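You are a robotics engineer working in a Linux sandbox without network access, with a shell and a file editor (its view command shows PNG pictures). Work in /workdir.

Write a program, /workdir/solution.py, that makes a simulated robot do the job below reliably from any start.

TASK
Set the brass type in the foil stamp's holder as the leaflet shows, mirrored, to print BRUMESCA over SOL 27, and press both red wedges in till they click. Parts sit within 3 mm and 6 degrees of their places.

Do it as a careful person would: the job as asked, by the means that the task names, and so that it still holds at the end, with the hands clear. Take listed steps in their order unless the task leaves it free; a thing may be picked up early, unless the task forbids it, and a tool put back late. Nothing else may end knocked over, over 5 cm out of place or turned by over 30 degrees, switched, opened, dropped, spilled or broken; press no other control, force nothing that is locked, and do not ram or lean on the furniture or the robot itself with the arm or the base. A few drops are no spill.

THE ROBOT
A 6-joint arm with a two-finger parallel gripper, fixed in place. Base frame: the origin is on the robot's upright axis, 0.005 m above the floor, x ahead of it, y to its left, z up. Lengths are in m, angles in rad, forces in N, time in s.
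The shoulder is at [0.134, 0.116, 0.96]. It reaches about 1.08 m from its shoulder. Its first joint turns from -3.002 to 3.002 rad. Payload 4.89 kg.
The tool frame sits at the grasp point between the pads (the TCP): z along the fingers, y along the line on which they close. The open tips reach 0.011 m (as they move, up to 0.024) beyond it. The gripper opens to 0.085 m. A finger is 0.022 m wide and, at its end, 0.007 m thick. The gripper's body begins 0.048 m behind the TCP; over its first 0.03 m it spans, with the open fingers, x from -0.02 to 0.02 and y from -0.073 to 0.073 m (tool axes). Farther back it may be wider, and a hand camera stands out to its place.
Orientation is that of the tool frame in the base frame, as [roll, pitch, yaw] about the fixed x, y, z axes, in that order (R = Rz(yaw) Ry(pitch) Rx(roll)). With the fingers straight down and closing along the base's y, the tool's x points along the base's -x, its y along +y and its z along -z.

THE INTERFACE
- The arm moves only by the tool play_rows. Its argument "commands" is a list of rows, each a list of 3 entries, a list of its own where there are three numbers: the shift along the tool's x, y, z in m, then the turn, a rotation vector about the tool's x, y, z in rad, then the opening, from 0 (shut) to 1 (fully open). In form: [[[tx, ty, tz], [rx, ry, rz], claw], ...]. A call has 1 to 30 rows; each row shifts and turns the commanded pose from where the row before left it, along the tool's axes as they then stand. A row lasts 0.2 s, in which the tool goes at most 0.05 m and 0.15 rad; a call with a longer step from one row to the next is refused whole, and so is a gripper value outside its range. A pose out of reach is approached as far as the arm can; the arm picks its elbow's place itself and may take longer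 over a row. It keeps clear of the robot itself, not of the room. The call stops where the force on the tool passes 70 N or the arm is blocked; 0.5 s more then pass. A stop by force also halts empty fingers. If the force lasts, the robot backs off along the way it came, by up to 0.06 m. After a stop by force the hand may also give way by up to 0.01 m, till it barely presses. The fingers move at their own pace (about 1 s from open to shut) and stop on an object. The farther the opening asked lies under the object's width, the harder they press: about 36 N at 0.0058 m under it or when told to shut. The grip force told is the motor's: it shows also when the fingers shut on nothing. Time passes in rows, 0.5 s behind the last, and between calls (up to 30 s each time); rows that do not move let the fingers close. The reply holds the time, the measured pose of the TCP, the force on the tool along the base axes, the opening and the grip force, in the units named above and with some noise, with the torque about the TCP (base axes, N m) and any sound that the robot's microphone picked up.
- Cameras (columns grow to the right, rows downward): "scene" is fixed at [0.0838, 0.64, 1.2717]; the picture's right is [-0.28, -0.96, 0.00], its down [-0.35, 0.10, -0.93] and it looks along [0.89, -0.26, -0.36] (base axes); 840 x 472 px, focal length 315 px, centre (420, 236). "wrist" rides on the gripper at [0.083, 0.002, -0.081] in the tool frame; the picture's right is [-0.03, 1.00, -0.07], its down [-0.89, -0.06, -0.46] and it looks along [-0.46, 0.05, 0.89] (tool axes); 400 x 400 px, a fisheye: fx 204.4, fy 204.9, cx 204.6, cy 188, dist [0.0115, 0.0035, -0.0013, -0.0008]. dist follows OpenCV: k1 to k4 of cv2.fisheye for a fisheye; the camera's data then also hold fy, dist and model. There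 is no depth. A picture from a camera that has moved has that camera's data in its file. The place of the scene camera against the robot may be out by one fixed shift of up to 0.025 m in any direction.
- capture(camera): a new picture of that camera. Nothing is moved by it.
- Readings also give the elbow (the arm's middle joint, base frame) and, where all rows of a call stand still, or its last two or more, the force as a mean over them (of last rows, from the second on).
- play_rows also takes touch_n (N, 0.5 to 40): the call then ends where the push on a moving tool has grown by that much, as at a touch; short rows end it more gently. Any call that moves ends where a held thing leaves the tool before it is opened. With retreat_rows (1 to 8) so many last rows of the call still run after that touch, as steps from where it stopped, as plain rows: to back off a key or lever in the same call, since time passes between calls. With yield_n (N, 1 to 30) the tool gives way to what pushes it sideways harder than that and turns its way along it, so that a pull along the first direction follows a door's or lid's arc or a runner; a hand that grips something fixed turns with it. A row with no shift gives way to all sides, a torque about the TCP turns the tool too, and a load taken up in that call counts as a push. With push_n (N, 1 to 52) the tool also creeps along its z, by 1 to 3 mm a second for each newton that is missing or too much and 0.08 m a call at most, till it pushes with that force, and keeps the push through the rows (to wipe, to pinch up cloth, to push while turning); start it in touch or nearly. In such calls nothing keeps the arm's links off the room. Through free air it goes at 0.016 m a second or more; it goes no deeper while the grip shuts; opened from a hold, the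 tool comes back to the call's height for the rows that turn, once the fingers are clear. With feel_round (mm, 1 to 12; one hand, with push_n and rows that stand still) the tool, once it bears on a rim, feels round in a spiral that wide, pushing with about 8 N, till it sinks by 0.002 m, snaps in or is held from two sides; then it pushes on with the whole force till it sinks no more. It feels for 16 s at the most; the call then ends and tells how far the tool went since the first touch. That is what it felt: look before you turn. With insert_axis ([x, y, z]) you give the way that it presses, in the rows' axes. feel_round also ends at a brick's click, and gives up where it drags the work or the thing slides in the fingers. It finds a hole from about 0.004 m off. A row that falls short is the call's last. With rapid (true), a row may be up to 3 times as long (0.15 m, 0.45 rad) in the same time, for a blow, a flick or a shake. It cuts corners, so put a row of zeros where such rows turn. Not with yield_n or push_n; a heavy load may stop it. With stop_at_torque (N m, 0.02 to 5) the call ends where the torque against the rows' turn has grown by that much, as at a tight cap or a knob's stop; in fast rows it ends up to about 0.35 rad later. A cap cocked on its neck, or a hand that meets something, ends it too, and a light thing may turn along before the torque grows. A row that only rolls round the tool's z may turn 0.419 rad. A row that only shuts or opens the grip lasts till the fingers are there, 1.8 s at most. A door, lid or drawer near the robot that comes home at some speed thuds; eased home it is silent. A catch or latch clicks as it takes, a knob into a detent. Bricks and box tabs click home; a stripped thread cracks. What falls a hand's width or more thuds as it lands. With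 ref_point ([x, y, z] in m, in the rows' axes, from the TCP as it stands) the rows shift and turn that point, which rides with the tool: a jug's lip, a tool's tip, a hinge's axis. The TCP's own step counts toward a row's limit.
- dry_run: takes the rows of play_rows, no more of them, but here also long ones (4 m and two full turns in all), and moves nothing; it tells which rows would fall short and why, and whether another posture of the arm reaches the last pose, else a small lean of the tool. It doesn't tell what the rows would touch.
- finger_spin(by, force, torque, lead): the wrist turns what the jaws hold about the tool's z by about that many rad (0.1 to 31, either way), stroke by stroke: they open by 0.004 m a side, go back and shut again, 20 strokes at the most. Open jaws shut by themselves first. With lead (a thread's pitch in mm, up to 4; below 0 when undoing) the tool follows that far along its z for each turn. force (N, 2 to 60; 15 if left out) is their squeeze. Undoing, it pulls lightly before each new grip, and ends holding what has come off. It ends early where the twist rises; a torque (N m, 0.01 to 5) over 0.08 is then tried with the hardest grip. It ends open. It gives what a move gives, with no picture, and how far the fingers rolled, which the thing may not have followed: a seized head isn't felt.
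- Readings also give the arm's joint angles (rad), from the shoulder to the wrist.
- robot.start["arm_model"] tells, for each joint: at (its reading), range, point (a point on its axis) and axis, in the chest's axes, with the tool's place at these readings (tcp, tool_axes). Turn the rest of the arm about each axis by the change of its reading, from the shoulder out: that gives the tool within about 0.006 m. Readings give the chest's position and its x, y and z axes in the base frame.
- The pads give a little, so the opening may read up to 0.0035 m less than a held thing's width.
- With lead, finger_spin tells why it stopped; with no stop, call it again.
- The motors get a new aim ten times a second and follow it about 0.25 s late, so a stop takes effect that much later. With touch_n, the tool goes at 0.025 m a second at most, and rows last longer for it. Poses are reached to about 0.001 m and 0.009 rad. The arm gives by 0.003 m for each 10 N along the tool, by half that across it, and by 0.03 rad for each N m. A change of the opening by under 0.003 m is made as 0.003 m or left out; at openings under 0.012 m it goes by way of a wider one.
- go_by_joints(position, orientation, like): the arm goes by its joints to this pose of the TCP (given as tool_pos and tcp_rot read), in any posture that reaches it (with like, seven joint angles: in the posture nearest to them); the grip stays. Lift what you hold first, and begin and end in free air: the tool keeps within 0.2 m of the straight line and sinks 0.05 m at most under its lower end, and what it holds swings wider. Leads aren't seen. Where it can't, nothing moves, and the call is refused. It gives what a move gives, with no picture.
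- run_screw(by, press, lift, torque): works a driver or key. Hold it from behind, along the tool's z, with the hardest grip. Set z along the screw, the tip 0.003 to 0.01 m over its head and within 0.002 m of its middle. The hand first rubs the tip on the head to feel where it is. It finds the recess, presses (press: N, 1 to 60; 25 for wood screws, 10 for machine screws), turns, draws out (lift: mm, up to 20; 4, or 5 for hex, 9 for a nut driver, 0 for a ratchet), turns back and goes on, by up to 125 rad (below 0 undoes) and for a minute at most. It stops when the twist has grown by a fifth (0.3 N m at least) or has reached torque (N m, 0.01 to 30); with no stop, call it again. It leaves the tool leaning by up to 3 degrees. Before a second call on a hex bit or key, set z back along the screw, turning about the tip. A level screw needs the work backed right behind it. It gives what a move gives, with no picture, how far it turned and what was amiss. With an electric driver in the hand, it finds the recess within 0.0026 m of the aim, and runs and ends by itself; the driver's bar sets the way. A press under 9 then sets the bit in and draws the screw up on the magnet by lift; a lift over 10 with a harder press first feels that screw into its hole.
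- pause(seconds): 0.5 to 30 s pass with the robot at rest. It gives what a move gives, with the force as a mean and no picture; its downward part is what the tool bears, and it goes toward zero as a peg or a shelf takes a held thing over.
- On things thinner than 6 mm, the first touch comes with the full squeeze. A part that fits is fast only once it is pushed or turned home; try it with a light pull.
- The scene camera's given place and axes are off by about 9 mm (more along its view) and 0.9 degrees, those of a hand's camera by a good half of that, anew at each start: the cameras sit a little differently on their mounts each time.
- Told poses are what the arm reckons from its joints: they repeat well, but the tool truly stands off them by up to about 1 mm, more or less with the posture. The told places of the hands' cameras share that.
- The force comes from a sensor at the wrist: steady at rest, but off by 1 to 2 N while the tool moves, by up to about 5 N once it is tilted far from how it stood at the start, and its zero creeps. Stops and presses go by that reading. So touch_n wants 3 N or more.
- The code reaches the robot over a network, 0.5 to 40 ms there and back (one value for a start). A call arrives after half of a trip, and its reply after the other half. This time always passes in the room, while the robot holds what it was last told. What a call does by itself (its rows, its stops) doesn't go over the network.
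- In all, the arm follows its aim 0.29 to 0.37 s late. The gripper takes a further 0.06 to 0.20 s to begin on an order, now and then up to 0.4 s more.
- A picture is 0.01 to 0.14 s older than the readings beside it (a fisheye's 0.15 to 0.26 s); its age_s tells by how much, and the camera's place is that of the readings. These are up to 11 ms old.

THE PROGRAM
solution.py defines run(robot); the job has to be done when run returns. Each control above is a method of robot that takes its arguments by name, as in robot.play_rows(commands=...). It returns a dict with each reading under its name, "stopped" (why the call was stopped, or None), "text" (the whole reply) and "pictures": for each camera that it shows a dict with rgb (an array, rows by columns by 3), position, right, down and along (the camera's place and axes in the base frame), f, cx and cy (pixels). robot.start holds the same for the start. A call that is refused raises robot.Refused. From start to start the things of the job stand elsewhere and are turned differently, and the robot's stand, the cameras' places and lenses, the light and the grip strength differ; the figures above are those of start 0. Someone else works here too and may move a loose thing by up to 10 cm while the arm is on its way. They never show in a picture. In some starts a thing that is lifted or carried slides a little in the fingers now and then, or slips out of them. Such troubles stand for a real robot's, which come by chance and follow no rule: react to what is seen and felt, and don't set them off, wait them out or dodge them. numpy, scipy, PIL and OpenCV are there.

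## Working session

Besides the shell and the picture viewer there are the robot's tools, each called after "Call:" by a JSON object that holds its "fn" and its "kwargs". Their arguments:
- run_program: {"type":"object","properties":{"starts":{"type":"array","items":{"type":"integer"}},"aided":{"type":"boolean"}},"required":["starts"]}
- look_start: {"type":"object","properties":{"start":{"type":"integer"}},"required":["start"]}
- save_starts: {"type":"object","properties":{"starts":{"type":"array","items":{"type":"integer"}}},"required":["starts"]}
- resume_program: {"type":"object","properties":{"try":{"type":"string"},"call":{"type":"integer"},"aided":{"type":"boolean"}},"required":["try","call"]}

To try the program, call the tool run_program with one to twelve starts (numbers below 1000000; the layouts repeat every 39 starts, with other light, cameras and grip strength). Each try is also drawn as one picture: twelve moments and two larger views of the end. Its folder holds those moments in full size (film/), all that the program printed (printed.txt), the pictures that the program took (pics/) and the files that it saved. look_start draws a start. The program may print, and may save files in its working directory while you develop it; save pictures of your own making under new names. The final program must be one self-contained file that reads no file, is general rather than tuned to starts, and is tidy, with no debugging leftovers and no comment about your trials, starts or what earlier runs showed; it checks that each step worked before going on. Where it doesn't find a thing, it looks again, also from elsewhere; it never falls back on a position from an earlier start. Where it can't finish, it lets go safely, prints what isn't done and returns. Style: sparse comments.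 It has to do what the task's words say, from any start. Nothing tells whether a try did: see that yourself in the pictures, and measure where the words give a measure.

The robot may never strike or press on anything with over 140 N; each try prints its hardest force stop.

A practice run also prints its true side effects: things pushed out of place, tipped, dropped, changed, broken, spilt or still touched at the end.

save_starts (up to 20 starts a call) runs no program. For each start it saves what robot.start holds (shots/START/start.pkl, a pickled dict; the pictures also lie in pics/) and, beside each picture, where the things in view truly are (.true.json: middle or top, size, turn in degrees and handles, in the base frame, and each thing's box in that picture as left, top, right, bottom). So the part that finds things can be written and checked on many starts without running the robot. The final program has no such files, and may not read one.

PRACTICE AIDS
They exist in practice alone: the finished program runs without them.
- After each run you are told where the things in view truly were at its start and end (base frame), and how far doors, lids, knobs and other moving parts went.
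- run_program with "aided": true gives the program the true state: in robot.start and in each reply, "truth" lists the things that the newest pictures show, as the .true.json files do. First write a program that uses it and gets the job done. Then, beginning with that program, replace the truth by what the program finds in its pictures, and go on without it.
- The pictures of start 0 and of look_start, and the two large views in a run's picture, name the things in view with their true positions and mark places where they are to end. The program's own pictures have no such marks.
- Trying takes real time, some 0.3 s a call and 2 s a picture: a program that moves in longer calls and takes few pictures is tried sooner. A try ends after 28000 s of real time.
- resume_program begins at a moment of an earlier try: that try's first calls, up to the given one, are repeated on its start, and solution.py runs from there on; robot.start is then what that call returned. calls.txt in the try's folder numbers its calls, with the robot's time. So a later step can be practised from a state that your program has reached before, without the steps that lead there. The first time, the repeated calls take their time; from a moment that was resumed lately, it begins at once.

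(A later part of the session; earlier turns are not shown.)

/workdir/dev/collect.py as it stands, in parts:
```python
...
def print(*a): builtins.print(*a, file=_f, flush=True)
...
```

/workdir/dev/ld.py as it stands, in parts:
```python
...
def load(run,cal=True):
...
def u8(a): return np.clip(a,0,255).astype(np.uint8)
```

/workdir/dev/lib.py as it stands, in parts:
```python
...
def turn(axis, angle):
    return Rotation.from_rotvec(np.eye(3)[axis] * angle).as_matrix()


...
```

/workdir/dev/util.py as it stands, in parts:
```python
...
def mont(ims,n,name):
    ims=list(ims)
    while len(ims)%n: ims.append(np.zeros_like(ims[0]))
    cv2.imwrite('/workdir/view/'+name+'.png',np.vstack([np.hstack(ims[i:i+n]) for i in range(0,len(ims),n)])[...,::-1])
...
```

```bash
cd /workdir && cat dev/p7_bench.py dev/p8_plan.py; cat dev/devlog.py dev/exp2.py dev/sum.sh dev/build.sh dev/ld.py dev/ed.py
```

```text
LEAFLET = (0.21, 0.1275, 0.33, 0.265, 0.47)
EQUIPMENT = np.array([((0.401, 0.06, -1), (1, 1, 0.082)), ((0.41, 0.09, -1), (1, 1, 0.15)), ((0.385, -0.14, -1), (1, -0.016, 0.012))])
WORK_AREA = ((-0.448, -0.218), (0.45, 0.33))
CARRY = 0.085


class Part:
    """A patch of brass or red on the bench; sort and axes are known once it has been inspected."""

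    def __init__(self, colour, p, view):
        self.colour, self.p, self.view = colour, p, view
        self.sort = self.R = self.readings = None
        self.askew = False
        self.failures = 0


def box_distance(q, boxes):
    return outside(np.maximum(boxes[:, 0] - q[:, None], q[:, None] - boxes[:, 1])).min(axis=1)


def outside(excess):
    return norm(np.maximum(excess, 0), axis=-1) + np.minimum(excess.max(axis=-1), 0)


def leaflet_distance(q):
    half, front, back, top, lean = LEAFLET
    x, y, z = q.T
    return outside(np.column_stack([abs(x) - half, (front - y) * np.cos(lean) + z * np.sin(lean), y - back, z - top]))


@lru_cache(maxsize=None)
def hand_balls(opening):
    """Balls (middle and radius, in the tool frame) that cover the fingers, the gripper's body and the camera."""
    half, tip = opening / 2, tip_reach(opening)
    balls = [(0, 0, -0.09, 0.043), (0, 0, -0.13, 0.048), (0, 0, -0.18, 0.05), (0.08, 0, -0.09, 0.036)]
    for side in (-1, 1):
        balls += [(0, side * (half + 0.02), -0.032, 0.022), (0, side * 0.049, -0.066, 0.026)]
        for x, back, y in product(np.linspace(-0.011, 0.011, 4), (0, 0.012, 0.025, 0.038), (0, 1)):
            balls.append((x, side * (half + y * (0.007 + 0.16 * back)), tip - back, 0))
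    return np.array(balls)


def coarseness(view, p):
    d = view.eye - p
    return norm(d) ** 2 / max(d[2], 1e-3)


class Bench:
    """What lies where around the holder, and how much room that leaves for the arm."""

    def __init__(self, arm, holder):
        self.arm, self.holder = arm, holder
        self.level, self.axes = holder[2], turn(2, holder[3])
        self.loose, self.set = [], []

    def local(self, points):
        return (points - self.holder[:3]) @ self.axes

    def point(self, x, y, z):
        return holder_points(self.holder, [x, y, z])

    def holder_distance(self, q):
        boxes = [((-x, -y, -1), (x, y, z)) for x, y, z in (PLATE, (*EAR[:2], 0.009))]
        boxes += [((-half - END_RAIL, y - RAIL_OUTER, -1), (half + END_RAIL, y + RAIL_OUTER, RAIL_TOP)) for y, half in CHANNELS]
        boxes += [self.local(part.p) + np.outer([-1, 1], [0.008, 0.01, 0.012]) for part in self.set]
        return box_distance(q, np.array(boxes))

    def beside_holder(self, p):
        """How far a point lies outside the holder's outline."""
        return min(outside(abs(self.local(p)[:2]) - size[:2]) for size in (PLATE, EAR))

    def parts_distance(self, q, but):
        others = self.local(np.array([part.p for part in self.loose if part is not but] + [-UP]))
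        d = q[:, None] - others
        return outside(np.dstack([norm(d[..., :2], axis=2) - 0.013, d[..., 2] - 0.012])).min(axis=1)

    def gap(self, p, R, opening, but=None):
        """The least room around the arm at a pose; -1 out of reach."""
        if not self.arm.reaches(p, R):
            return -1.0
        balls = hand_balls(round(opening, 3))
        links = self.arm.links(p, R)
        q = self.local(np.vstack([p + balls[:, :3] @ R.T, links]))
        room = np.min([q[:, 2], leaflet_distance(q), box_distance(q, EQUIPMENT), self.holder_distance(q),
                       self.parts_distance(q, but)], axis=0)
        return float(np.min(room - np.append(balls[:, 3], [0.06] * len(links))))

    def route(self, goal, but=None):
        """Poses from where the arm is to a goal, drawn back and up as far as the way needs."""
        arm = self.arm
        ends = [(arm.aim_p, arm.aim_R), goal]
        opening = max(arm.opening, arm.width)
        wanted = min(0.006, *(self.gap(*end, opening, but) - 0.001 for end in ends))
        routes = []
        for back, up in ((0, 0), (0.02, 0.02), (0.06, 0.02), (0.12, 0.04), (0.06, 0.1), (0.2, 0.08), (0.15, 0.2)):
            stops = [arm.pose(arm.posture(*end) + [0, -back, up, 0, 0, 0]) for end in ends if up]
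            stops = [ends[0], *stops, goal]
            legs = list(zip(stops[1:], stops))
            room = min(self.gap(*pose, opening, but) for leg in legs for pose in arm.path(*leg, step=0.015))
            routes.append((room, [pose for leg in legs for pose in arm.path(*leg)]))
            if routes[-1][0] >= max(wanted, 0):
                break
        room, poses = max(routes, key=lambda route: route[0])
        if room < -0.004:
            raise Trouble("there is no free way for the arm")
        return poses

    def vantage(self, target, offset):
        """Places near target + offset for the camera, each with the tool's axes; handiest first."""
        arm, options = self.arm, []
        home = (arm.shoulder - target) * [1, 1, 0]
        roll = arm.posture(arm.aim_p, arm.aim_R)[5]
        for nearer, higher, lean, yaw in product((0, 0.025, 0.05, 0.09), (0, 0.02, 0.05), (0, 0.3, 0.55, -0.25),
                                                 np.append(np.linspace(-2.9, 2.9, 15), roll)):
            R = pointing(arm.posture(target, pointing(0))[0] + np.pi + yaw, lean)
            eye = target + offset + nearer * home / norm(home) + higher * UP
            cost = 30 * nearer + 20 * higher + abs(lean) + 0.12 * abs(yaw - roll) + 0.05 * abs(yaw)
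            options.append((cost, eye, R))
        return [option[1:] for option in sorted(options, key=lambda option: option[0])]

    def free_spots(self, part):
        """Places on the bench with room to take a part anew, best first."""
        q = grid(np.array([-0.04, -0.06, 0.01]), np.eye(3), 34, 13, 0.015).reshape(-1, 3)
        spots = holder_points(self.holder, q * [1, 1, 0])
        room = np.minimum(self.holder_distance(q), self.parts_distance(q, part))
        out = norm((spots - self.arm.shoulder)[:, :2], axis=1)
        cost = norm(spots - part.p, axis=1) + 1.3 * norm(q, axis=1) - 15 * np.minimum(room, 0.05)
        chosen = []
        for i in np.argsort(cost):
            if room[i] > 0.03 and 0.48 < out[i] < 0.86 and all(norm(spots[i] - s) > 0.04 for s in chosen):
                chosen.append(spots[i])
        return chosen[:12]

    def shows(self, view, p):
        q, eye = self.local(p), self.local(view.eye)
        behind = (eye + (q - eye) * eye[2] / (eye[2] - q[2]))[:2]
        if coarseness(view, p) > 0.55 or np.any(behind < WORK_AREA[0]) or np.any(behind > WORK_AREA[1]):
            return False
        sight = np.linspace(q, eye, 25)
        hidden = min(leaflet_distance(sight).min(), box_distance(sight, EQUIPMENT).min()) < 0.004
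        return not hidden and view.sample(view.grey, grid(p, np.eye(3), 5, 5, 0.007))[1].all()

    def cover(self, view, solids, margin):
        """The pixels that known solids take up."""
        mask = np.zeros(view.clear.shape, np.uint8)
        for sort, p, R in solids:
            if coarseness(view, p) < 1.2:
                polygon = [np.int32(np.round(outline(view, sort, p, R)))]
                cv2.polylines(cv2.fillPoly(mask, polygon, 1), polygon, True, 1, 2 * margin)
        return mask > 0

    def patches(self, view, colour):
        """The middles of the patches of a colour that may be loose parts."""
        free = view.free
        if colour == "red":
            free = free & ~self.cover(view, [(BLANK, self.point(MARK[0] - half, y, 0.004), self.axes) for y, half in CHANNELS], 2)
        mask = view.masks[colour] * free.repeat(2, axis=0).repeat(2, axis=1)
        count, labels, stats, _ = cv2.connectedComponentsWithStats(mask)
        for label in np.flatnonzero((stats[:, 4] > 60) & (stats[:, 4] < 30000) & (np.arange(count) > 0)):
            patch = (labels == label).astype(np.uint8)
            uv = cv2.findNonZero(patch)[:, 0].astype(np.float32) / 2
            pixel = norm(view.on_level(*uv.mean(axis=0).astype(int), self.level + 0.012) - view.eye) / view.camera.f[0]
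            if not 0.5e-4 < len(uv) * pixel ** 2 / 4 < 25e-4:
                continue
            if view.plain[cv2.dilate(patch, np.ones((17, 17))) > cv2.dilate(patch, np.ones((9, 9)))].mean() < 0.35:
                continue
            along = uv @ np.linalg.eigh(np.cov(uv.T))[1][:, 1]
            for piece in np.array_split(uv[np.argsort(along)], max(1, int(np.ptp(along) * pixel / 0.021))):
                p = view.on_level(*np.int32(cv2.minEnclosingCircle(piece)[0]), self.level + 0.012)
                if min(cv2.minAreaRect(piece)[1]) * pixel > 0.008 and self.shows(view, p):
                    yield p

    def update(self, view, held=None):
        def gone(part):
            depth = view.sample(view.depths[part.colour], part.p[None, None])[0][0, 0]
            return part is not held and depth * norm(view.eye - part.p) < -1.5 and self.shows(view, part.p)

        view.free = view.clear & ~self.cover(view, [(part.sort, part.p, part.R) for part in self.set], 3)
        self.loose = [part for part in self.loose if not gone(part)]
        for colour in ("brass", "red"):
            for p in self.patches(view, colour):
                if held and norm(view.pixels(p) - view.pixels(held.p)) < 40:
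                    continue
                twins = [part for part in self.loose if part.colour == colour and norm((part.p - p)[:2]) < 0.015]
                if not twins:
                    self.loose.append(Part(colour, p, view))
                elif twins[0].sort is None and coarseness(view, p) < 1.1 * coarseness(twins[0].view, p):
                    twins[0].p, twins[0].view, twins[0].readings = p, view, None
                    self.loose = [part for part in self.loose if part not in twins[1:]]
ROOM = 0.0025
SLACK = 0.011
SET_BACK = 0.0058


class Grasp:
    def __init__(self, tip, R, width, skew=0.0):
        self.p, self.R, self.width, self.skew = tip - tip_reach(width) * R[:, 2], R, width, skew
        self.opening = width + SLACK + 0.02 * abs(skew)


def above(bench, p):
    return np.array([p[0], p[1], max(bench.level + CARRY, p[2] + 0.03)])


def room_for(bench, p, R, opening, part):
    room = bench.gap(p, R, opening, part)
    return room if room < -0.01 else min(room, bench.gap(above(bench, p), R, opening, part))


def setting_grasp(bench, part):
    """An upright grasp that leaves free the side which will meet the line, or None."""
    if part.askew or part.sort == SLUG or part.R[2, 2] < 0.97:
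        return None
    foot = part.p - rest_height(part.sort, part.R) * UP
    options = []
    for flip, side, height in product((0, np.pi) if part.sort in REVERSIBLE else (0,), (0, np.pi),
                                      (0.0115,) if part.sort == BLANK else (0.0125, 0.0155)):
        yaw = heading(part.R[:, 0]) + flip
        grasp = Grasp(foot + turn(2, yaw) @ [-SET_BACK, 0, height], pointing(yaw + side), 0.02)
        room = room_for(bench, grasp.p, grasp.R, grasp.opening, part)
        if room >= ROOM:
            cost = 100 * height - 200 * min(room, 0.008) + 0.1 * abs(bench.arm.posture(grasp.p, grasp.R)[5])
            options.append((cost, grasp, yaw))
    if not options:
        return None
    _, grasp, yaw = min(options, key=lambda option: option[0])
    part.R = turn(2, yaw)
    return grasp


def moving_grasps(part):
    """Grasps across a part's level axes with the turn about each that stands it up, plainest first."""
    foot = part.p - rest_height(part.sort, part.R) * UP
    top = np.ptp(corners(part.sort) @ part.R[2])
    options, variety = [], np.random.default_rng(part.failures)
    for axis, side in product(np.argsort(abs(part.R[2]))[:2], (-1, 1)):
        if abs(part.R[2, axis]) > 0.35:
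            continue
        yaw, width = heading(part.R[:, axis]) + side * np.pi / 2, np.ptp(corners(part.sort)[:, axis])
        tilt = np.arctan2(part.R[:, 2] @ turn(2, yaw)[:, 0], part.R[2, 2])
        turns = [] if axis == 2 else [(0, tilt)] if abs(tilt) < 1.7 else [(0, tilt - np.sign(tilt) * np.pi / 2)]
        if axis == 2 or abs(tilt) > 0.8:
            turns.append((6 + 2 * (axis == 2), 0))
        if part.askew:
            width = 0.023
        for (detour, swing), skew, lean, along, lift in product(
                turns, (0, -0.2, 0.2, -0.4, 0.4), (0, -0.3, -0.48, -0.58, 0.3, 0.5, 0.65, 0.8, 0.9, 1.0),
                np.linspace(-0.008, 0.008, 9), (0, 0.004, 0.007)):
            height = max(0.008, 0.0035 + 0.011 * abs(np.sin(lean))) + lift
            if -0.6 < lean + swing < 1.12 and height < top - 0.0025:
                cost = detour + abs(lean) + 3 * abs(skew) + 100 * abs(along - 0.006 * np.sin(lean)) + 150 * lift
                cost += min(part.failures, 3) * variety.random()
                options.append((cost, (yaw + skew, lean, along, height), width, skew, swing))
    for _, (yaw, lean, along, height), width, skew, swing in sorted(options, key=lambda option: option[0]):
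        yield Grasp(foot + turn(2, yaw) @ [along, 0, height], pointing(yaw, lean), width, skew), swing


def hold_of(part, grasp):
    """A part's middle and axes in the tool frame once the fingers have squared it up."""
    return (part.p - grasp.p) @ grasp.R, grasp.R.T @ turn(2, grasp.skew) @ part.R


def landing(bench, part, hold, R, opening, spots, least=-0.004):
    """The tool's pose that stands a held part on one of the spots, tilted like R; or None."""
    height = rest_height(part.sort, R @ hold[1]) - (R @ hold[0])[2]
    balls = hand_balls(round(opening, 3))
    under = np.min(height + balls[:, :3] @ R[2] - balls[:, 3])
    if under < least:
        return None
    height += max(0.004 - under, 0)
    for spot in spots:
        options = []
        for yaw in np.arange(16) * np.pi / 8:
            turned = turn(2, yaw) @ R
            p = spot - (turned @ hold[0]) * [1, 1, 0] + height * UP
            room = room_for(bench, p, turned, opening, part)
            if room >= ROOM:
                pitch, _, roll = bench.arm.posture(p, turned)[3:]
                options.append((0.3 * abs(wrap(yaw)) + 0.2 * abs(roll) + abs(pitch), (p, turned)))
        if options:
            return min(options, key=lambda option: option[0])[1]
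    return None


def plan_move(bench, part):
    """A grasp, and the tool's tilt for putting the part down, that bring it nearer to being set."""
    spots = bench.free_spots(part)
    for least in (ROOM, 0.0, -0.003):
        for grasp, swing in moving_grasps(part):
            if room_for(bench, grasp.p, grasp.R, grasp.opening, part) >= least:
                R = grasp.R @ turn(1, swing)
                if landing(bench, part, hold_of(part, grasp), R, grasp.opening, spots, ROOM):
                    return grasp, R
    raise Trouble("the hand cannot get at it")
import pickle, time, builtins, traceback
np.set_printoptions(suppress=True, linewidth=200, legacy='1.25')
_f = open('notes.txt', 'w')
_log = []
def note(*a): builtins.print(*a, file=_f, flush=True)
def mm(v): return np.round(np.array(v) * 1000, 1)
def _picture(self):
    r = self.robot.capture(camera='wrist')
    if not _log: _log.append(('start', np.array(self.robot.start['tool_pos']), Rotation.from_euler('xyz', self.robot.start['tcp_rot']).as_matrix(), self.robot.start['grip_width'], self.robot.start['pictures']['wrist'], self.robot.start.get('truth')))
    import sys
    _log.append((sys._getframe(1).f_code.co_name + '/' + sys._getframe(2).f_code.co_name, self.arm.p, self.arm.R, self.arm.width, r['pictures']['wrist'], r.get('truth')))
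    v = View(self.camera, r['pictures']['wrist']['rgb'], self.arm.p, self.arm.R, self.arm.width)
    v.truth, v.index = r.get('truth'), len(_log) - 1
    return v
Rig.picture = _picture
def save_log(rig):
    pickle.dump(_log + [('result', rig.holder, rig.camera.error)], open('log.pkl', 'wb'))
def wrapm(cls, name, after=None, before=None):
    f = getattr(cls, name)
    def g(self, *a, **k):
        if before: before(self, *a, **k)
        r = 'EXC'
        try:
            r = f(self, *a, **k)
            return r
        finally:
            if after: after(self, r, *a, **k)
    setattr(cls, name, g)
def near_truth(p):
    return [t for t in _log[-1][5] or [] if norm((np.array(t['centre']) - p)[:2]) < 0.012]
def n_inspect(self, r, part):
    note('  inspect #%d' % (len(_log) - 1), part.sort, 'ASKEW' * part.askew, mm(self.bench.local(part.p)), None if part.R is None else part.R[2].round(1) + 0, [(t['name'], mm(part.p - t['centre']).tolist(), t['tilt']) for t in near_truth(part.p)], len(self.bench.loose))
wrapm(Searcher, 'inspect', n_inspect)
def n_shape(self, r, part, top):
    m, b, poses = self.shape_note
    alt = [i for i, q in enumerate(poses) if q[0] != poses[b][0] or q[2][:, 2] @ poses[b][2][:, 2] < 0.9 or abs(q[2][:, 1] @ poses[b][2][:, 1]) < 0.9]
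    a = min(alt, key=lambda i: m[:, i].sum())
    note('    shape', poses[b][0], m[:, b].round(2), 'alt', poses[a][0], m[:, a].round(2))
wrapm(Searcher, 'read_shape', n_shape)
wrapm(Searcher, 'survey', lambda self, r, *a: note('  SURVEY #%d' % (len(_log) - 1), a, len(self.bench.loose)))
wrapm(Setter, 'fill_slot', None, lambda self: note('==', len(self.bench.set), SLOTS[len(self.bench.set)][0], self.arm.reply['time_s']))
def n_take(self, r, part, g):
    note('  take', np.round(self.arm.posture(g.p, g.R), 2), 'skew', g.skew, 'w', mm(g.width), mm(self.arm.width), 'room', mm(room_for(self.bench, g.p, g.R, g.opening, part)), 'grip', self.arm.reply['grip_force'])
wrapm(Setter, 'take', n_take)
def b_insert(self, place): self.seat_note, self.in_hand = [], None
wrapm(Setter, 'insert', lambda self, r, place: note('  insert #%d hand' % (len(_log) - 1), None if self.in_hand is None else mm(self.in_hand), 'seat', mm(self.seat_note).tolist(), 'RETRY' * (len(self.seat_note) > 1)), b_insert)
def n_sits(self, r, view, i):
    import sys
    if not r or i == len(self.bench.set):
        note('  sits #%d' % view.index, i, 'ok' if r else 'NO', self.sit_note[0], mm(self.sit_note[1][:2]), round(self.sit_note[2], 1))
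wrapm(Setter, 'sits', n_sits)
wrapm(Setter, 'press', lambda self, r: note('  PRESS', self.arm.clicks, self.locked))
def short(reply): return '; '.join(l for l in reply['text'].split('\n') if not l.startswith(('chest', 'joint', 'elbow', 'tool_pos', 'tcp', 'mom', 'mean')))[:300]
Setter.trouble_note = lambda self, t: note('  TROUBLE #%d' % (len(_log) - 1), t, mm(self.bench.local(self.arm.p)), short(self.arm.reply))
def n_play(self, r, poses, **o):
    if self.reply.get('heard'): note('  HEARD', self.reply['heard'], o, self.reply['time_s'])
    if r is True and not o: note('  STOP', short(self.reply), mm(poses[-1][0] - self.p))
wrapm(Arm, 'play', n_play)
def run(robot):
    rig = Rig(robot)
    t0 = time.process_time()
    try:
        rig.measure_holder()
        note('holder', rig.holder.round(4), rig.camera.error.round(4))
        s = Setter(rig)
        s.survey(-0.07, 0.22)
        s.work()
        note('DONE', rig.arm.reply['time_s'], len(_log), round(time.process_time() - t0))
    except Exception:
        note('FAILED', traceback.format_exc())
    finally:
        save_log(rig)
#!/bin/bash
cd /workdir/runs
n=${1:-$(ls | tail -1 | cut -c1-3)}
for d in ${n}_*; do echo "## $d"; grep -E "TROUBLE|DONE|FAILED|Error|Trouble|RETRY|NO |ASKEW|STOP|HEARD|SURVEY|inspect #[0-9]+ None" $d/notes.txt | grep -v "HEARD snap {'push\|(-0.07, 0.22)" | cut -c1-${3:-230} | (head -${2:-10}; echo; ) | grep -v '^$'; tail -1 $d/notes.txt | grep -v DONE | cut -c1-200; done
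#!/bin/bash
cd /workdir
python3 - "$@" <<'P'
import sys,glob
parts=sorted(glob.glob('dev/p[0-9]*.py'))
txt=[open(p).read().rstrip('\n') for p in parts]
lib=txt[0]+'\n\n'+'\n\n\n'.join(txt[1:])+'\n'
open('dev/lib.py','w').write(lib)
open('solution.py','w').write(lib+''.join('\n\n'+open(p).read() for p in sys.argv[1:]))
P
python3 -m py_compile solution.py
import sys,glob,pickle; sys.path.insert(0,'/workdir/dev')
from lib import *
from util import mont
np.set_printoptions(suppress=True,linewidth=200,legacy='1.25')
def load(run,cal=True):
    L=pickle.load(open(glob.glob(f'/workdir/runs/{run}*/log.pkl')[0],'rb'))
    cam=Camera(L[0][4],L[0][1],L[0][2]);pose=None
    for l in L:
        if l[0]=='result':
            pose=l[1]
            if cal: cam.correct(l[2])
    V=[]
    for l in L:
        if l[0]!='result':
            v=View(cam,l[4]['rgb'],l[1],l[2],l[3]);v.tag=l[0];v.truth=l[5];v.pic=l[4];V.append(v)
    return V,pose
def u8(a): return np.clip(a,0,255).astype(np.uint8)
def sub(path, a, b):
    path='/workdir/dev/'+path
    s=open(path).read(); assert s.count(a)==1, (path,a,s.count(a)); open(path,'w').write(s.replace(a,b))
def between(path, a, b, new):
    path='/workdir/dev/'+path
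    s=open(path).read(); i=s.index(a); j=s.index(b,i) if b else len(s); open(path,'w').write(s[:i]+new+s[j:])
```

```bash
cd /workdir && sed -i 's/|STOP|/|/' dev/sum.sh && dev/sum.sh 012 45 170 | head -170
```

```text
## 012_start1
  SURVEY #76 (-0.1, 0.2) 6
  SURVEY #80 (0.03, 0.2) 6
DONE 804.8 124 43
## 012_start2
  TROUBLE #39 it did not lift [ -81.9 -137.1   85.1] time_s: 237.4; force: [-0.1, 0.5, 0.1]; grip_width: 0.0128; grip_force: 0.1; stopped in row 4: the held thing left th
  TROUBLE #43 the arm was stopped on its way [-111.7  -37.6   84. ] time_s: 259.8; force: [0.3, 0.5, 0.2]; grip_width: 0.0131; grip_force: 0.1; stopped in row 5: the held
  inspect #85 wedge ASKEW [-52.9 -23.5  32. ] [0. 0. 1.] [] 10
  TROUBLE #86 the fingers did not close on it squarely [-52.  -23.9  51.4] time_s: 515.1; force: [0.0, 0.7, 0.7]; grip_width: 0.0339; grip_force: 0.0
  inspect #91 wedge ASKEW [-42.5 -24.9  14. ] [0. 0. 1.] [] 10
  TROUBLE #92 it did not lift [-31.4 -29.5  81.1] time_s: 543.2; force: [-3.8, 0.7, 0.0]; grip_width: 0.0; grip_force: 26.6; stopped in row 4: the held thing left the too
DONE 817.0 132 49
## 012_start3
  TROUBLE #40 the arm was stopped on its way [-71.5  18.1  85.7] time_s: 250.0; force: [-0.4, 0.0, 0.3]; grip_width: 0.0135; grip_force: 0.2; stopped in row 22: the held 
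  TROUBLE #58 it did not lift [36.4 76.3 83.8] time_s: 355.6; force: [-0.2, -0.3, -0.3]; grip_width: 0.0129; grip_force: 0.1; stopped in row 4: the held thing left the to
  TROUBLE #65 the arm was stopped on its way [ 57.4 -34.4  84.5] time_s: 383.8; force: [0.3, 0.9, -0.1]; grip_width: 0.0079; grip_force: 0.0; stopped in row 8: the held t
  inspect #72 wedge ASKEW [67.7 -5.3 24. ] [0. 0. 1.] [('locking wedge', [-1.2, -2.1, -0.2], 86)] 12
  inspect #75 None  [ 69.  -17.2  12. ] None [] 10
  inspect #76 None  [81.8 -2.9 12. ] None [] 10
  TROUBLE #129 it is no longer where it was seen [167.9  -7.6  84.9] time_s: 754.6; force: [-0.6, 0.1, 0.5]; grip_width: 0.0314; grip_force: 0.0
DONE 1166.8 204 73
## 012_start6
  TROUBLE #20 it did not lift [ -63.2 -144.7   84. ] time_s: 91.2; force: [-0.1, -0.7, -1.1]; grip_width: 0.0133; grip_force: 0.9; stopped in row 4: the held thing left t
  TROUBLE #28 the fingers met something on the way down [367.4  72.8  79.4] time_s: 134.8; force: [0.1, -1.7, -0.6]; grip_width: 0.0352; grip_force: 0.0; stopped in row 4
  TROUBLE #91 it did not lift [157.7 -39.8  84.6] time_s: 604.4; force: [0.6, -0.6, -1.1]; grip_width: 0.0123; grip_force: 0.0; stopped in row 4: the held thing left the 
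DONE 862.1 133 49
## 012_start8
  TROUBLE #80 the arm was stopped on its way [ 27.4 -49.9  85.5] time_s: 506.0; force: [0.4, 0.7, -1.1]; grip_width: 0.0133; grip_force: 0.1; stopped in row 13: the held 
DONE 720.0 115 41
## 012_start9
  TROUBLE #20 the arm was stopped on its way [39.2 27.  85.3] time_s: 95.4; force: [0.4, 1.0, 0.2]; grip_width: 0.0132; grip_force: 0.0; stopped in row 13: the held thing
  inspect #27 slug ASKEW [-16.2  27.2  34. ] [0. 0. 1.] [('letter r slug', [-5.7, 1.8, 4.8], 80)] 19
  inspect #30 None  [-25.1  16.4  12. ] None [] 17
  inspect #31 None  [ 0.6 11.6 12. ] None [] 16
  inspect #32 None  [ 3.7 37.1 12. ] None [] 16
  TROUBLE #64 the arm was stopped on its way [37.5  0.7 84.4] time_s: 330.1; force: [0.9, -0.2, 0.7]; grip_width: 0.0132; grip_force: 0.1; stopped in row 13: the held thi
  inspect #71 slug ASKEW [ 52.  -14.9  32. ] [0. 0. 1.] [('letter u slug', [-0.2, -1.5, -1.2], 0)] 17
  TROUBLE #91 it did not lift [-232.1   17.2   84.2] time_s: 492.3; force: [0.3, 0.5, -0.2]; grip_width: 0.0132; grip_force: 0.1; stopped in row 4: the held thing left th
  TROUBLE #123 the arm was stopped on its way [  4.9 -26.8  84.1] time_s: 716.5; force: [0.3, 0.0, 1.0]; grip_width: 0.0109; grip_force: 0.1; stopped in row 5: the held t
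  SURVEY #161 (-0.1, 0.2) 2
  SURVEY #165 (0.03, 0.2) 3
  TROUBLE #168 the hand cannot get at it [250.1  38.7  68.3] time_s: 951.2; force: [1.6, -0.1, 1.5]; grip_width: 0.04; grip_force: 0.0
  TROUBLE #172 the hand cannot get at it [336.8 126.5  68.5] time_s: 964.1; force: [0.2, -0.1, 0.7]; grip_width: 0.04; grip_force: 0.1
  TROUBLE #176 the hand cannot get at it [250.5  38.3  68.1] time_s: 978.4; force: [0.8, 0.4, 1.0]; grip_width: 0.04; grip_force: 0.1
  TROUBLE #180 the hand cannot get at it [250.2  38.4  68.7] time_s: 991.9; force: [1.4, 1.2, 1.8]; grip_width: 0.04; grip_force: 0.1
  TROUBLE #184 the hand cannot get at it [315.5  97.8  68.3] time_s: 1004.4; force: [0.3, 0.2, 1.3]; grip_width: 0.04; grip_force: 0.2
  TROUBLE #188 the hand cannot get at it [250.1  39.1  68.1] time_s: 1017.9; force: [0.1, 0.8, 1.3]; grip_width: 0.04; grip_force: 0.1
  TROUBLE #192 the hand cannot get at it [315.7  97.9  67.9] time_s: 1030.4; force: [0.3, 0.3, 0.6]; grip_width: 0.04; grip_force: 0.2
  SURVEY #197 (-0.1, 0.2) 3
  TROUBLE #200 the hand cannot get at it [249.3  37.7  67.4] time_s: 1056.0; force: [0.9, 0.8, 1.2]; grip_width: 0.04; grip_force: 0.2
  SURVEY #205 (-0.1, 0.2) 3
  TROUBLE #208 the hand cannot get at it [182.2  53.3  67.7] time_s: 1080.0; force: [1.1, 0.9, 1.4]; grip_width: 0.04; grip_force: 0.0
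  SURVEY #213 (-0.1, 0.2) 3
  SURVEY #217 (0.03, 0.2) 3
  TROUBLE #220 the hand cannot get at it [316.2  93.   68.6] time_s: 1115.1; force: [0.8, 0.5, 1.2]; grip_width: 0.04; grip_force: 0.0
FAILED Traceback (most recent call last):
    raise Trouble(reason or "it cannot be brought into its place")
<run_path>.Trouble: it cannot be brought into its place
```

```bash
cd /workdir && ls runs | tail -8; ls runs/012_start9 | head; cat dev/util.py | head -30; du -sh runs; df -h /workdir | tail -1; nproc
```

```text
010_start0
011_start0
012_start1
012_start2
012_start3
012_start6
012_start8
012_start9
calls.txt
film
film.png
log.pkl
notes.txt
pics
printed.txt
solution.py
import pickle, json, numpy as np, cv2
from scipy.spatial.transform import Rotation as Ro
def proj(c,P):
    M=np.array([c['right'],c['down'],c['along']])
    q=(np.asarray(P)-c['position'])@M.T
    r=np.hypot(q[...,0],q[...,1])+1e-12
    if 'dist' in c:
        t=np.arctan2(r,q[...,2]);k=c['dist'];t2=t*t
        d=t*(1+t2*(k[0]+t2*(k[1]+t2*(k[2]+t2*k[3]))))/r
    else: d=1/q[...,2]
    return np.stack([c['cx']+c['f']*d*q[...,0],c['cy']+c.get('fy',c['f'])*d*q[...,1]],-1)
def plane(c,o,ex,ey,w,h,res):
    u,v=np.meshgrid((np.arange(w)-w/2+.5)*res,(np.arange(h)-h/2+.5)*res)
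    P=np.array(o)+u[...,None]*np.array(ex)+v[...,None]*np.array(ey)
    m=proj(c,P).astype(np.float32)
    return cv2.remap(c['rgb'],m[...,0],m[...,1],cv2.INTER_CUBIC)
def undist(c,n=800,half=1.0):
    return plane(c,c['position']+c['along'],c['right'],c['down'],n,n,2*half/n)
def mont(ims,n,name):
    ims=list(ims)
    while len(ims)%n: ims.append(np.zeros_like(ims[0]))
    cv2.imwrite('/workdir/view/'+name+'.png',np.vstack([np.hstack(ims[i:i+n]) for i in range(0,len(ims),n)])[...,::-1])
def rays(c,uv):
    uv=np.asarray(uv,float)
    x=(uv[...,0]-c['cx'])/c['f'];y=(uv[...,1]-c['cy'])/c['fy']
    d=np.hypot(x,y)+1e-12;t=d.copy();k=c['dist']
    for _ in range(8):
        t2=t*t;t=d/(1+t2*(k[0]+t2*(k[1]+t2*(k[2]+t2*k[3]))))
    return np.stack([np.sin(t)*x/d,np.sin(t)*y/d,np.cos(t)],-1)
def axes(c): return np.array([c['right'],c['down'],c['along']]).T
1.1G	runs
/dev/vda        252G  2.6G   79G   4% /
2
```

```bash
cd /workdir && grep -n "wedge" runs/012_start9/notes.txt | cut -c1-190 | head -30; ./py - <<'E'
from ld import *
V,pose=load('012_start9')
for i in (0,168,176):
    for t in V[i].truth or []:
        if 'wedge' in t['name'] or i==168: print(i,t['name'],((np.array(t['centre'])-pose[:3])@turn(2,pose[3])).round(3),t.get('tilt'),t.get('size'))
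mont([cv2.resize(u8(V[i].rgb),(500,500)) for i in (166,167,168,170,171,172)],3,'a')
E
```

```text
82:== 8 wedge 556.0
83:    shape wedge [0.25 0.33 0.16] alt wedge [0.27 0.74 0.41]
84:  inspect #104 wedge  [-124.4 -135.2    6.9] [-1.   0.   0.1] [('locking wedge', [0.0, -0.1, -1.3], 84)] 10
86:== 8 wedge 589.0
87:    shape wedge [0.14 0.33 0.43] alt wedge [0.86 0.39 1.12]
88:  inspect #109 wedge  [-107.2 -119.2   10.5] [0. 0. 1.] [('locking wedge', [0.0, 0.7, 0.3], 0)] 10
142:== 15 wedge 912.0
145:    shape wedge [0.33 0.3  0.4 ] alt wedge [0.38 0.47 0.63]
146:  inspect #168 wedge  [250.5 209.7   6.9] [-1.   0.   0.1] [('locking wedge', [0.6, -0.0, -1.3], 84)] 3
148:== 15 wedge 955.0
149:    shape wedge [2.26 0.41 0.33] alt wedge [1.89 0.72 0.4 ]
150:  inspect #172 wedge  [251.7 210.3   6.9] [-1.   0.   0.1] [('locking wedge', [1.8, 0.4, -1.3], 84)] 3
152:== 15 wedge 968.9
153:    shape wedge [0.32 0.34 0.42] alt wedge [0.33 0.63 0.35]
154:  inspect #176 wedge  [249.6 209.8   6.9] [-1.   0.   0.1] [('locking wedge', [-0.3, 0.2, -1.3], 84)] 3
156:== 15 wedge 982.2
157:    shape wedge [0.28 0.32 0.39] alt wedge [0.35 0.42 0.61]
158:  inspect #180 wedge  [250.9 209.7   6.9] [-1.   0.   0.1] [('locking wedge', [0.9, -0.0, -1.3], 84)] 3
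160:== 15 wedge 995.7
161:    shape wedge [0.38 0.4  0.31] alt wedge [0.4  0.32 0.62]
162:  inspect #184 wedge  [251.6 209.4   6.9] [-1.   0.   0.1] [('locking wedge', [1.6, -0.5, -1.3], 84)] 3
164:== 15 wedge 1009.0
165:    shape wedge [0.38 0.29 0.42] alt wedge [0.38 0.6  0.35]
166:  inspect #188 wedge  [249.5 210.3   6.9] [-1.   0.   0.1] [('locking wedge', [-0.4, 0.7, -1.3], 84)] 3
168:== 15 wedge 1021.7
169:    shape wedge [1.23 0.39 0.32] alt wedge [1.11 0.64 0.37]
170:  inspect #192 wedge  [251.3 210.    6.9] [-1.   0.   0.1] [('locking wedge', [1.3, 0.2, -1.3], 84)] 3
172:== 15 wedge 1034.9
174:    shape wedge [0.32 0.29 0.41] alt wedge [0.46 0.6  0.36]
175:  inspect #200 wedge  [250.3 209.8   6.9] [-1.   0.   0.1] [('locking wedge', [0.3, 0.1, -1.3], 84)] 3
0 locking wedge [-0.124 -0.135  0.008] 84 [0.016, 0.02, 0.021]
168 letter b slug [0.065 0.027 0.024] 0 [0.016, 0.02, 0.024]
168 letter r slug [0.049 0.027 0.024] 0 [0.016, 0.02, 0.024]
168 letter u slug [0.033 0.027 0.024] 0 [0.016, 0.02, 0.024]
168 letter m slug [0.017 0.028 0.024] 0 [0.016, 0.02, 0.024]
168 letter e slug [0.002 0.028 0.024] 0 [0.016, 0.02, 0.024]
168 letter s slug [-0.015  0.027  0.024] 0 [0.016, 0.02, 0.024]
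168 letter c slug [-0.032  0.027  0.024] 0 [0.016, 0.02, 0.024]
168 letter a slug [-0.048  0.027  0.024] 0 [0.016, 0.02, 0.024]
168 letter s slug [ 0.049 -0.026  0.024] 0 [0.016, 0.02, 0.024]
168 letter o slug [ 0.032 -0.027  0.024] 0 [0.016, 0.02, 0.024]
168 letter l slug [ 0.016 -0.027  0.024] 0 [0.016, 0.02, 0.024]
168 blank slug [ 0.001 -0.027  0.021] 0 [0.016, 0.02, 0.018]
168 figure two slug [-0.016 -0.027  0.024] 0 [0.016, 0.02, 0.024]
168 figure seven slug [-0.032 -0.028  0.024] 0 [0.016, 0.02, 0.024]
168 locking wedge [-0.065  0.026  0.022] 0 [0.016, 0.02, 0.021]
168 locking wedge [0.25  0.21  0.008] 84 [0.016, 0.02, 0.021]
176 locking wedge [-0.065  0.026  0.022] 0 [0.016, 0.02, 0.021]
176 locking wedge [0.25  0.21  0.008] 84 [0.016, 0.02, 0.021]
```

View /workdir/view/a.png

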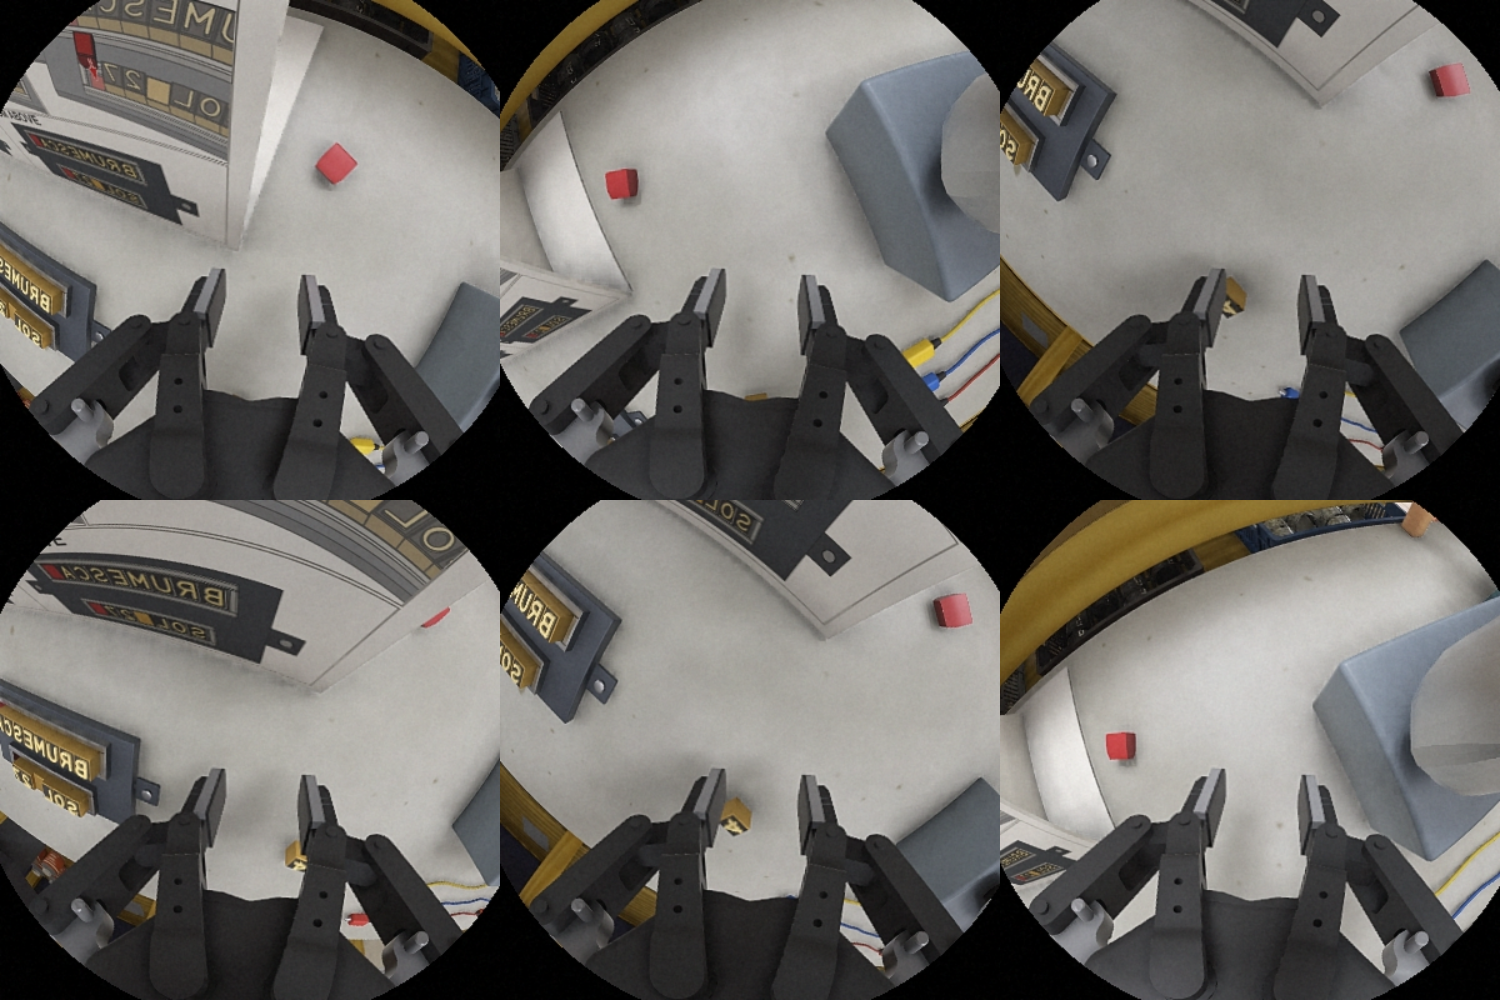

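```bash
cd /workdir && ls shots | wc -l; ls shots/9 shots/9/pics; cat dev/collect.py | head -40; ./py - <<'E'
from ld import *
import json
t=json.load(open(glob.glob('/workdir/shots/9/pics/*scene*.true.json')[0]))
print(type(t), len(t)); print(json.dumps(t)[:1500])
E
```

```text
39
shots/9:
pics
start.pkl

shots/9/pics:
000_scene.json
000_scene.png
000_scene.true.json
000_wrist.json
000_wrist.png
000_wrist.true.json
import pickle, time, builtins
_f = open('notes.txt', 'w')
def print(*a): builtins.print(*a, file=_f, flush=True)
def run(robot):
    arm = Arm(robot)
    print(arm.offset, arm.span, arm.wrist_link, arm.hand_link)
    cam = Camera(robot.start['pictures']['wrist'], arm.p, arm.R)
    log = [('start', arm.p, arm.R, arm.width, robot.start['pictures']['wrist'], robot.start.get('truth'))]
    def see(tag, p, R):
        arm.go(p, R, rest=1)
        print(tag, np.round((arm.p - arm.aim_p) * 1000, 1), np.round(rotvec(arm.R @ arm.aim_R.T) * 1000, 1), arm.reply['stopped'], arm.reply['joint angles'][6], round(arm.posture(arm.p, arm.R)[5], 3))
        r = robot.capture(camera='wrist')
        log.append((tag, arm.p, arm.R, arm.width, r['pictures']['wrist'], r.get('truth')))
        return View(cam, r['pictures']['wrist']['rgb'], arm.p, arm.R, arm.width)
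    def polar(az, r, z):
        return np.array([arm.shoulder[0] + r * np.cos(az), arm.shoulder[1] + r * np.sin(az), z])
    try:
        az0 = heading(arm.p - arm.shoulder)
        found = []
        for d in (0, 0.5, -0.5):
            az = az0 + d
            v = see('survey', polar(az, 0.62, 1.02), pointing(az + np.pi, -0.3))
            s, pose = match_holder(v, polar(az, 0.72, 0.74), 0.8, az + np.radians(np.arange(-150, 20, 4)), 0.003)
            pose2, q = fit_holder(v, pose)
            print('  score', round(s, 2), pose.round(3), pose2.round(3), round(q, 2), 'daz', round(heading(pose[:3] - arm.shoulder) - az, 2))
            found.append((s + q, tuple(pose2)))
        s, pose = max(found); pose = np.array(pose)
        az = heading(pose[:3] - arm.shoulder)
        v = see('survey', polar(az, 0.66, 0.98), pointing(az + np.pi, -0.25))
        s, pose = match_holder(v, pose[:3] * [1, 1, 0] + 0.74 * UP, 0.36, pose[3] + np.radians(np.arange(-8, 9, 2)), 0.002)
        pose, q = fit_holder(v, pose)
        print('  verify', round(s, 2), pose.round(4), round(q, 2))
        if s < 0.5: return
        Y = pose[3] - np.pi / 2
        views, poses = [], []
        for yaw, h in ((0, 0.13), (-1.57, 0.10), (-0.8, 0.08), (1.57, 0.10), (0.8, 0.08), (0, 0.07)):
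            R = pointing(Y + yaw)
            v = see('calib', pose[:3] + h * UP - 0.02 * R[:, 0], R)
            s, p1 = match_holder(v, pose[:3], 0.3, [pose[3]], 0.0015)
            p1, q = fit_holder(v, p1, (6, 4, 3, 2))
<class 'dict'> 2
{"time_s": 0.0, "things": [{"name": "letter b slug", "centre": [0.58, 0.474, 0.75], "size": [0.016, 0.02, 0.024], "yaw": 4.0, "tilt": 0, "foot_top_z": [0.738, 0.761], "box": [474, 188, 485, 199]}, {"name": "letter r slug", "centre": [0.111, 0.575, 0.75], "size": [0.016, 0.02, 0.024], "yaw": 24.0, "tilt": 0, "foot_top_z": [0.738, 0.761], "box": [462, 415, 477, 432]}, {"name": "letter u slug", "centre": [0.479, 0.485, 0.75], "size": [0.016, 0.02, 0.024], "yaw": 114.0, "tilt": 0, "foot_top_z": [0.738, 0.761], "box": [476, 227, 488, 240]}, {"name": "letter m slug", "centre": [0.17, 0.732, 0.75], "size": [0.016, 0.02, 0.024], "yaw": -8.0, "tilt": 0, "foot_top_z": [0.738, 0.761], "box": [375, 392, 388, 403]}, {"name": "letter e slug", "centre": [0.614, 0.441, 0.75], "size": [0.016, 0.02, 0.024], "yaw": 166.0, "tilt": 0, "foot_top_z": [0.738, 0.761], "box": [485, 175, 495, 185]}, {"name": "letter s slug", "centre": [0.518, 0.386, 0.75], "size": [0.016, 0.02, 0.024], "yaw": 91.0, "tilt": 0, "foot_top_z": [0.738, 0.761], "box": [516, 208, 527, 220]}, {"name": "letter c slug", "centre": [0.273, 0.614, 0.75], "size": [0.016, 0.02, 0.024], "yaw": 69.0, "tilt": 0, "foot_top_z": [0.738, 0.761], "box": [432, 327, 442, 340]}, {"name": "letter a slug", "centre": [0.514, 0.444, 0.75], "size": [0.016, 0.02, 0.024], "yaw": 104.0, "tilt": 0, "foot_top_z": [0.738, 0.761], "box": [491, 211, 503, 224]}, {"name": "letter s slug", "centre": [0.796, 0.417, 0.75], "size": [0.016, 0.02, 0.024], "yaw": 12
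```

```bash
cd /workdir && cat > dev/lay.py <<'E'
from ld import *
import json
def layout(n):
    things={}
    for f in glob.glob(f'/workdir/shots/{n}/pics/*.true.json'):
        for t in json.load(open(f))['things']:
            if 'centre' in t: things[(t['name'],tuple(t['centre']))]=t
            else: things[(t['name'],str(t))]=t
    return list(things.values())
E
./py - <<'E'
from lay import *
for t in layout(9):
    if 'slug' not in t['name']: print(json.dumps(t)[:250])
print(Counter(t['name'] for n in range(39) for t in layout(n)))
E
```

```text
{"name": "locking wedge", "centre": [0.359, 0.444, 0.746], "size": [0.016, 0.02, 0.021], "yaw": 46.0, "tilt": 84, "foot_top_z": [0.737, 0.755], "box": [504, 277, 518, 290]}
Counter({'letter s slug': 77, 'locking wedge': 75, 'letter b slug': 39, 'letter r slug': 39, 'letter u slug': 39, 'letter e slug': 39, 'letter a slug': 39, 'letter o slug': 39, 'letter l slug': 39, 'blank slug': 39, 'figure two slug': 39, 'figure seven slug': 39, 'letter m slug': 38, 'letter c slug': 38, 'letter p slug': 3, 'red plug': 1})
```

```bash
cd /workdir && ls; ls *.pkl dev/*.pkl *.json 2>/dev/null; sed -n 1,40p dev/find0.py | cut -c1-160
```

```text
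__pycache__
dev
pics
py
runs
shots
solution.py
start0
view
import sys; sys.path.insert(0,'dev')
from util import *
import time
np.set_printoptions(suppress=True)
RES=0.003
def dog(g): return cv2.GaussianBlur(g,(0,0),1.0)-cv2.GaussianBlur(g,(0,0),4)
def templ(yaw):
    n=88;s=3
    u,v=np.meshgrid((np.arange(n*s)-n*s/2+.5)*RES/s,(np.arange(n*s)-n*s/2+.5)*RES/s)
    x=u*np.cos(yaw)+v*np.sin(yaw);y=-u*np.sin(yaw)+v*np.cos(yaw)
    box=lambda cx,cy,a,b:(abs(x-cx)<a)&(abs(y-cy)<b)
    t=np.ones_like(x);t[box(0,0,.1,.05)|box(0,0,.122,.011)]=0.35
    for cy,h in ((.027,.073),(-.027,.057)):
        t[box(0,cy,h+.005,.0155)]=.9;t[box(0,cy,h,.011)]=.35
    m=box(0,0,.118,.064).astype(np.float32)
    r=lambda a:cv2.resize(a.astype(np.float32),(n,n),interpolation=cv2.INTER_AREA)
    t=dog(r(t))*r(m)
    return t/np.linalg.norm(t),r(m)
TS=[(y,)+templ(y) for y in np.radians(np.arange(0,180,4))]
out={}
for i in range(39):
    s=pickle.load(open(f'shots/{i}/start.pkl','rb'));o=[]
    for k in ('scene','wrist'):
        c=s['pictures'][k]
        g=dog(plane(c,[0.55,0.15,0.755],[1,0,0],[0,1,0],320,540,RES).astype(np.float32).mean(2))
        best=(0,)
        for y,t,m in TS:
            r=cv2.filter2D(g,-1,t)/np.sqrt(cv2.filter2D(g*g+9,-1,m))
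            _,v,_,l=cv2.minMaxLoc(r)
            if v>best[0]: best=(v,0.55+(l[0]-160)*RES,0.15+(l[1]-270)*RES,np.degrees(y))
        o.append(best)
    t=json.load(open(f'shots/{i}/pics/000_scene.true.json'))['things']
    c=np.array([x['centre'] for x in t])
    b=max(o);y=np.radians(b[3]);ex=np.array([np.cos(y),np.sin(y)]);ey=np.array([-ex[1],ex[0]])
    if ey@(np.array(b[1:3])-[.06,0])<0: ex,ey=-ex,-ey
    q=(c[:,:2]-b[1:3])@np.array([ex,ey]).T
    out[i]=(b[1],b[2],np.arctan2(ex[1],ex[0]))
    print(i,'%.2f %.2f'%(o[0][0],o[1][0]),'rel',q.min(0).round(2),q.max(0).round(2),'base',((np.array([.06,0])-b[1:3])@np.array([ex,ey]).T).round(2))
```

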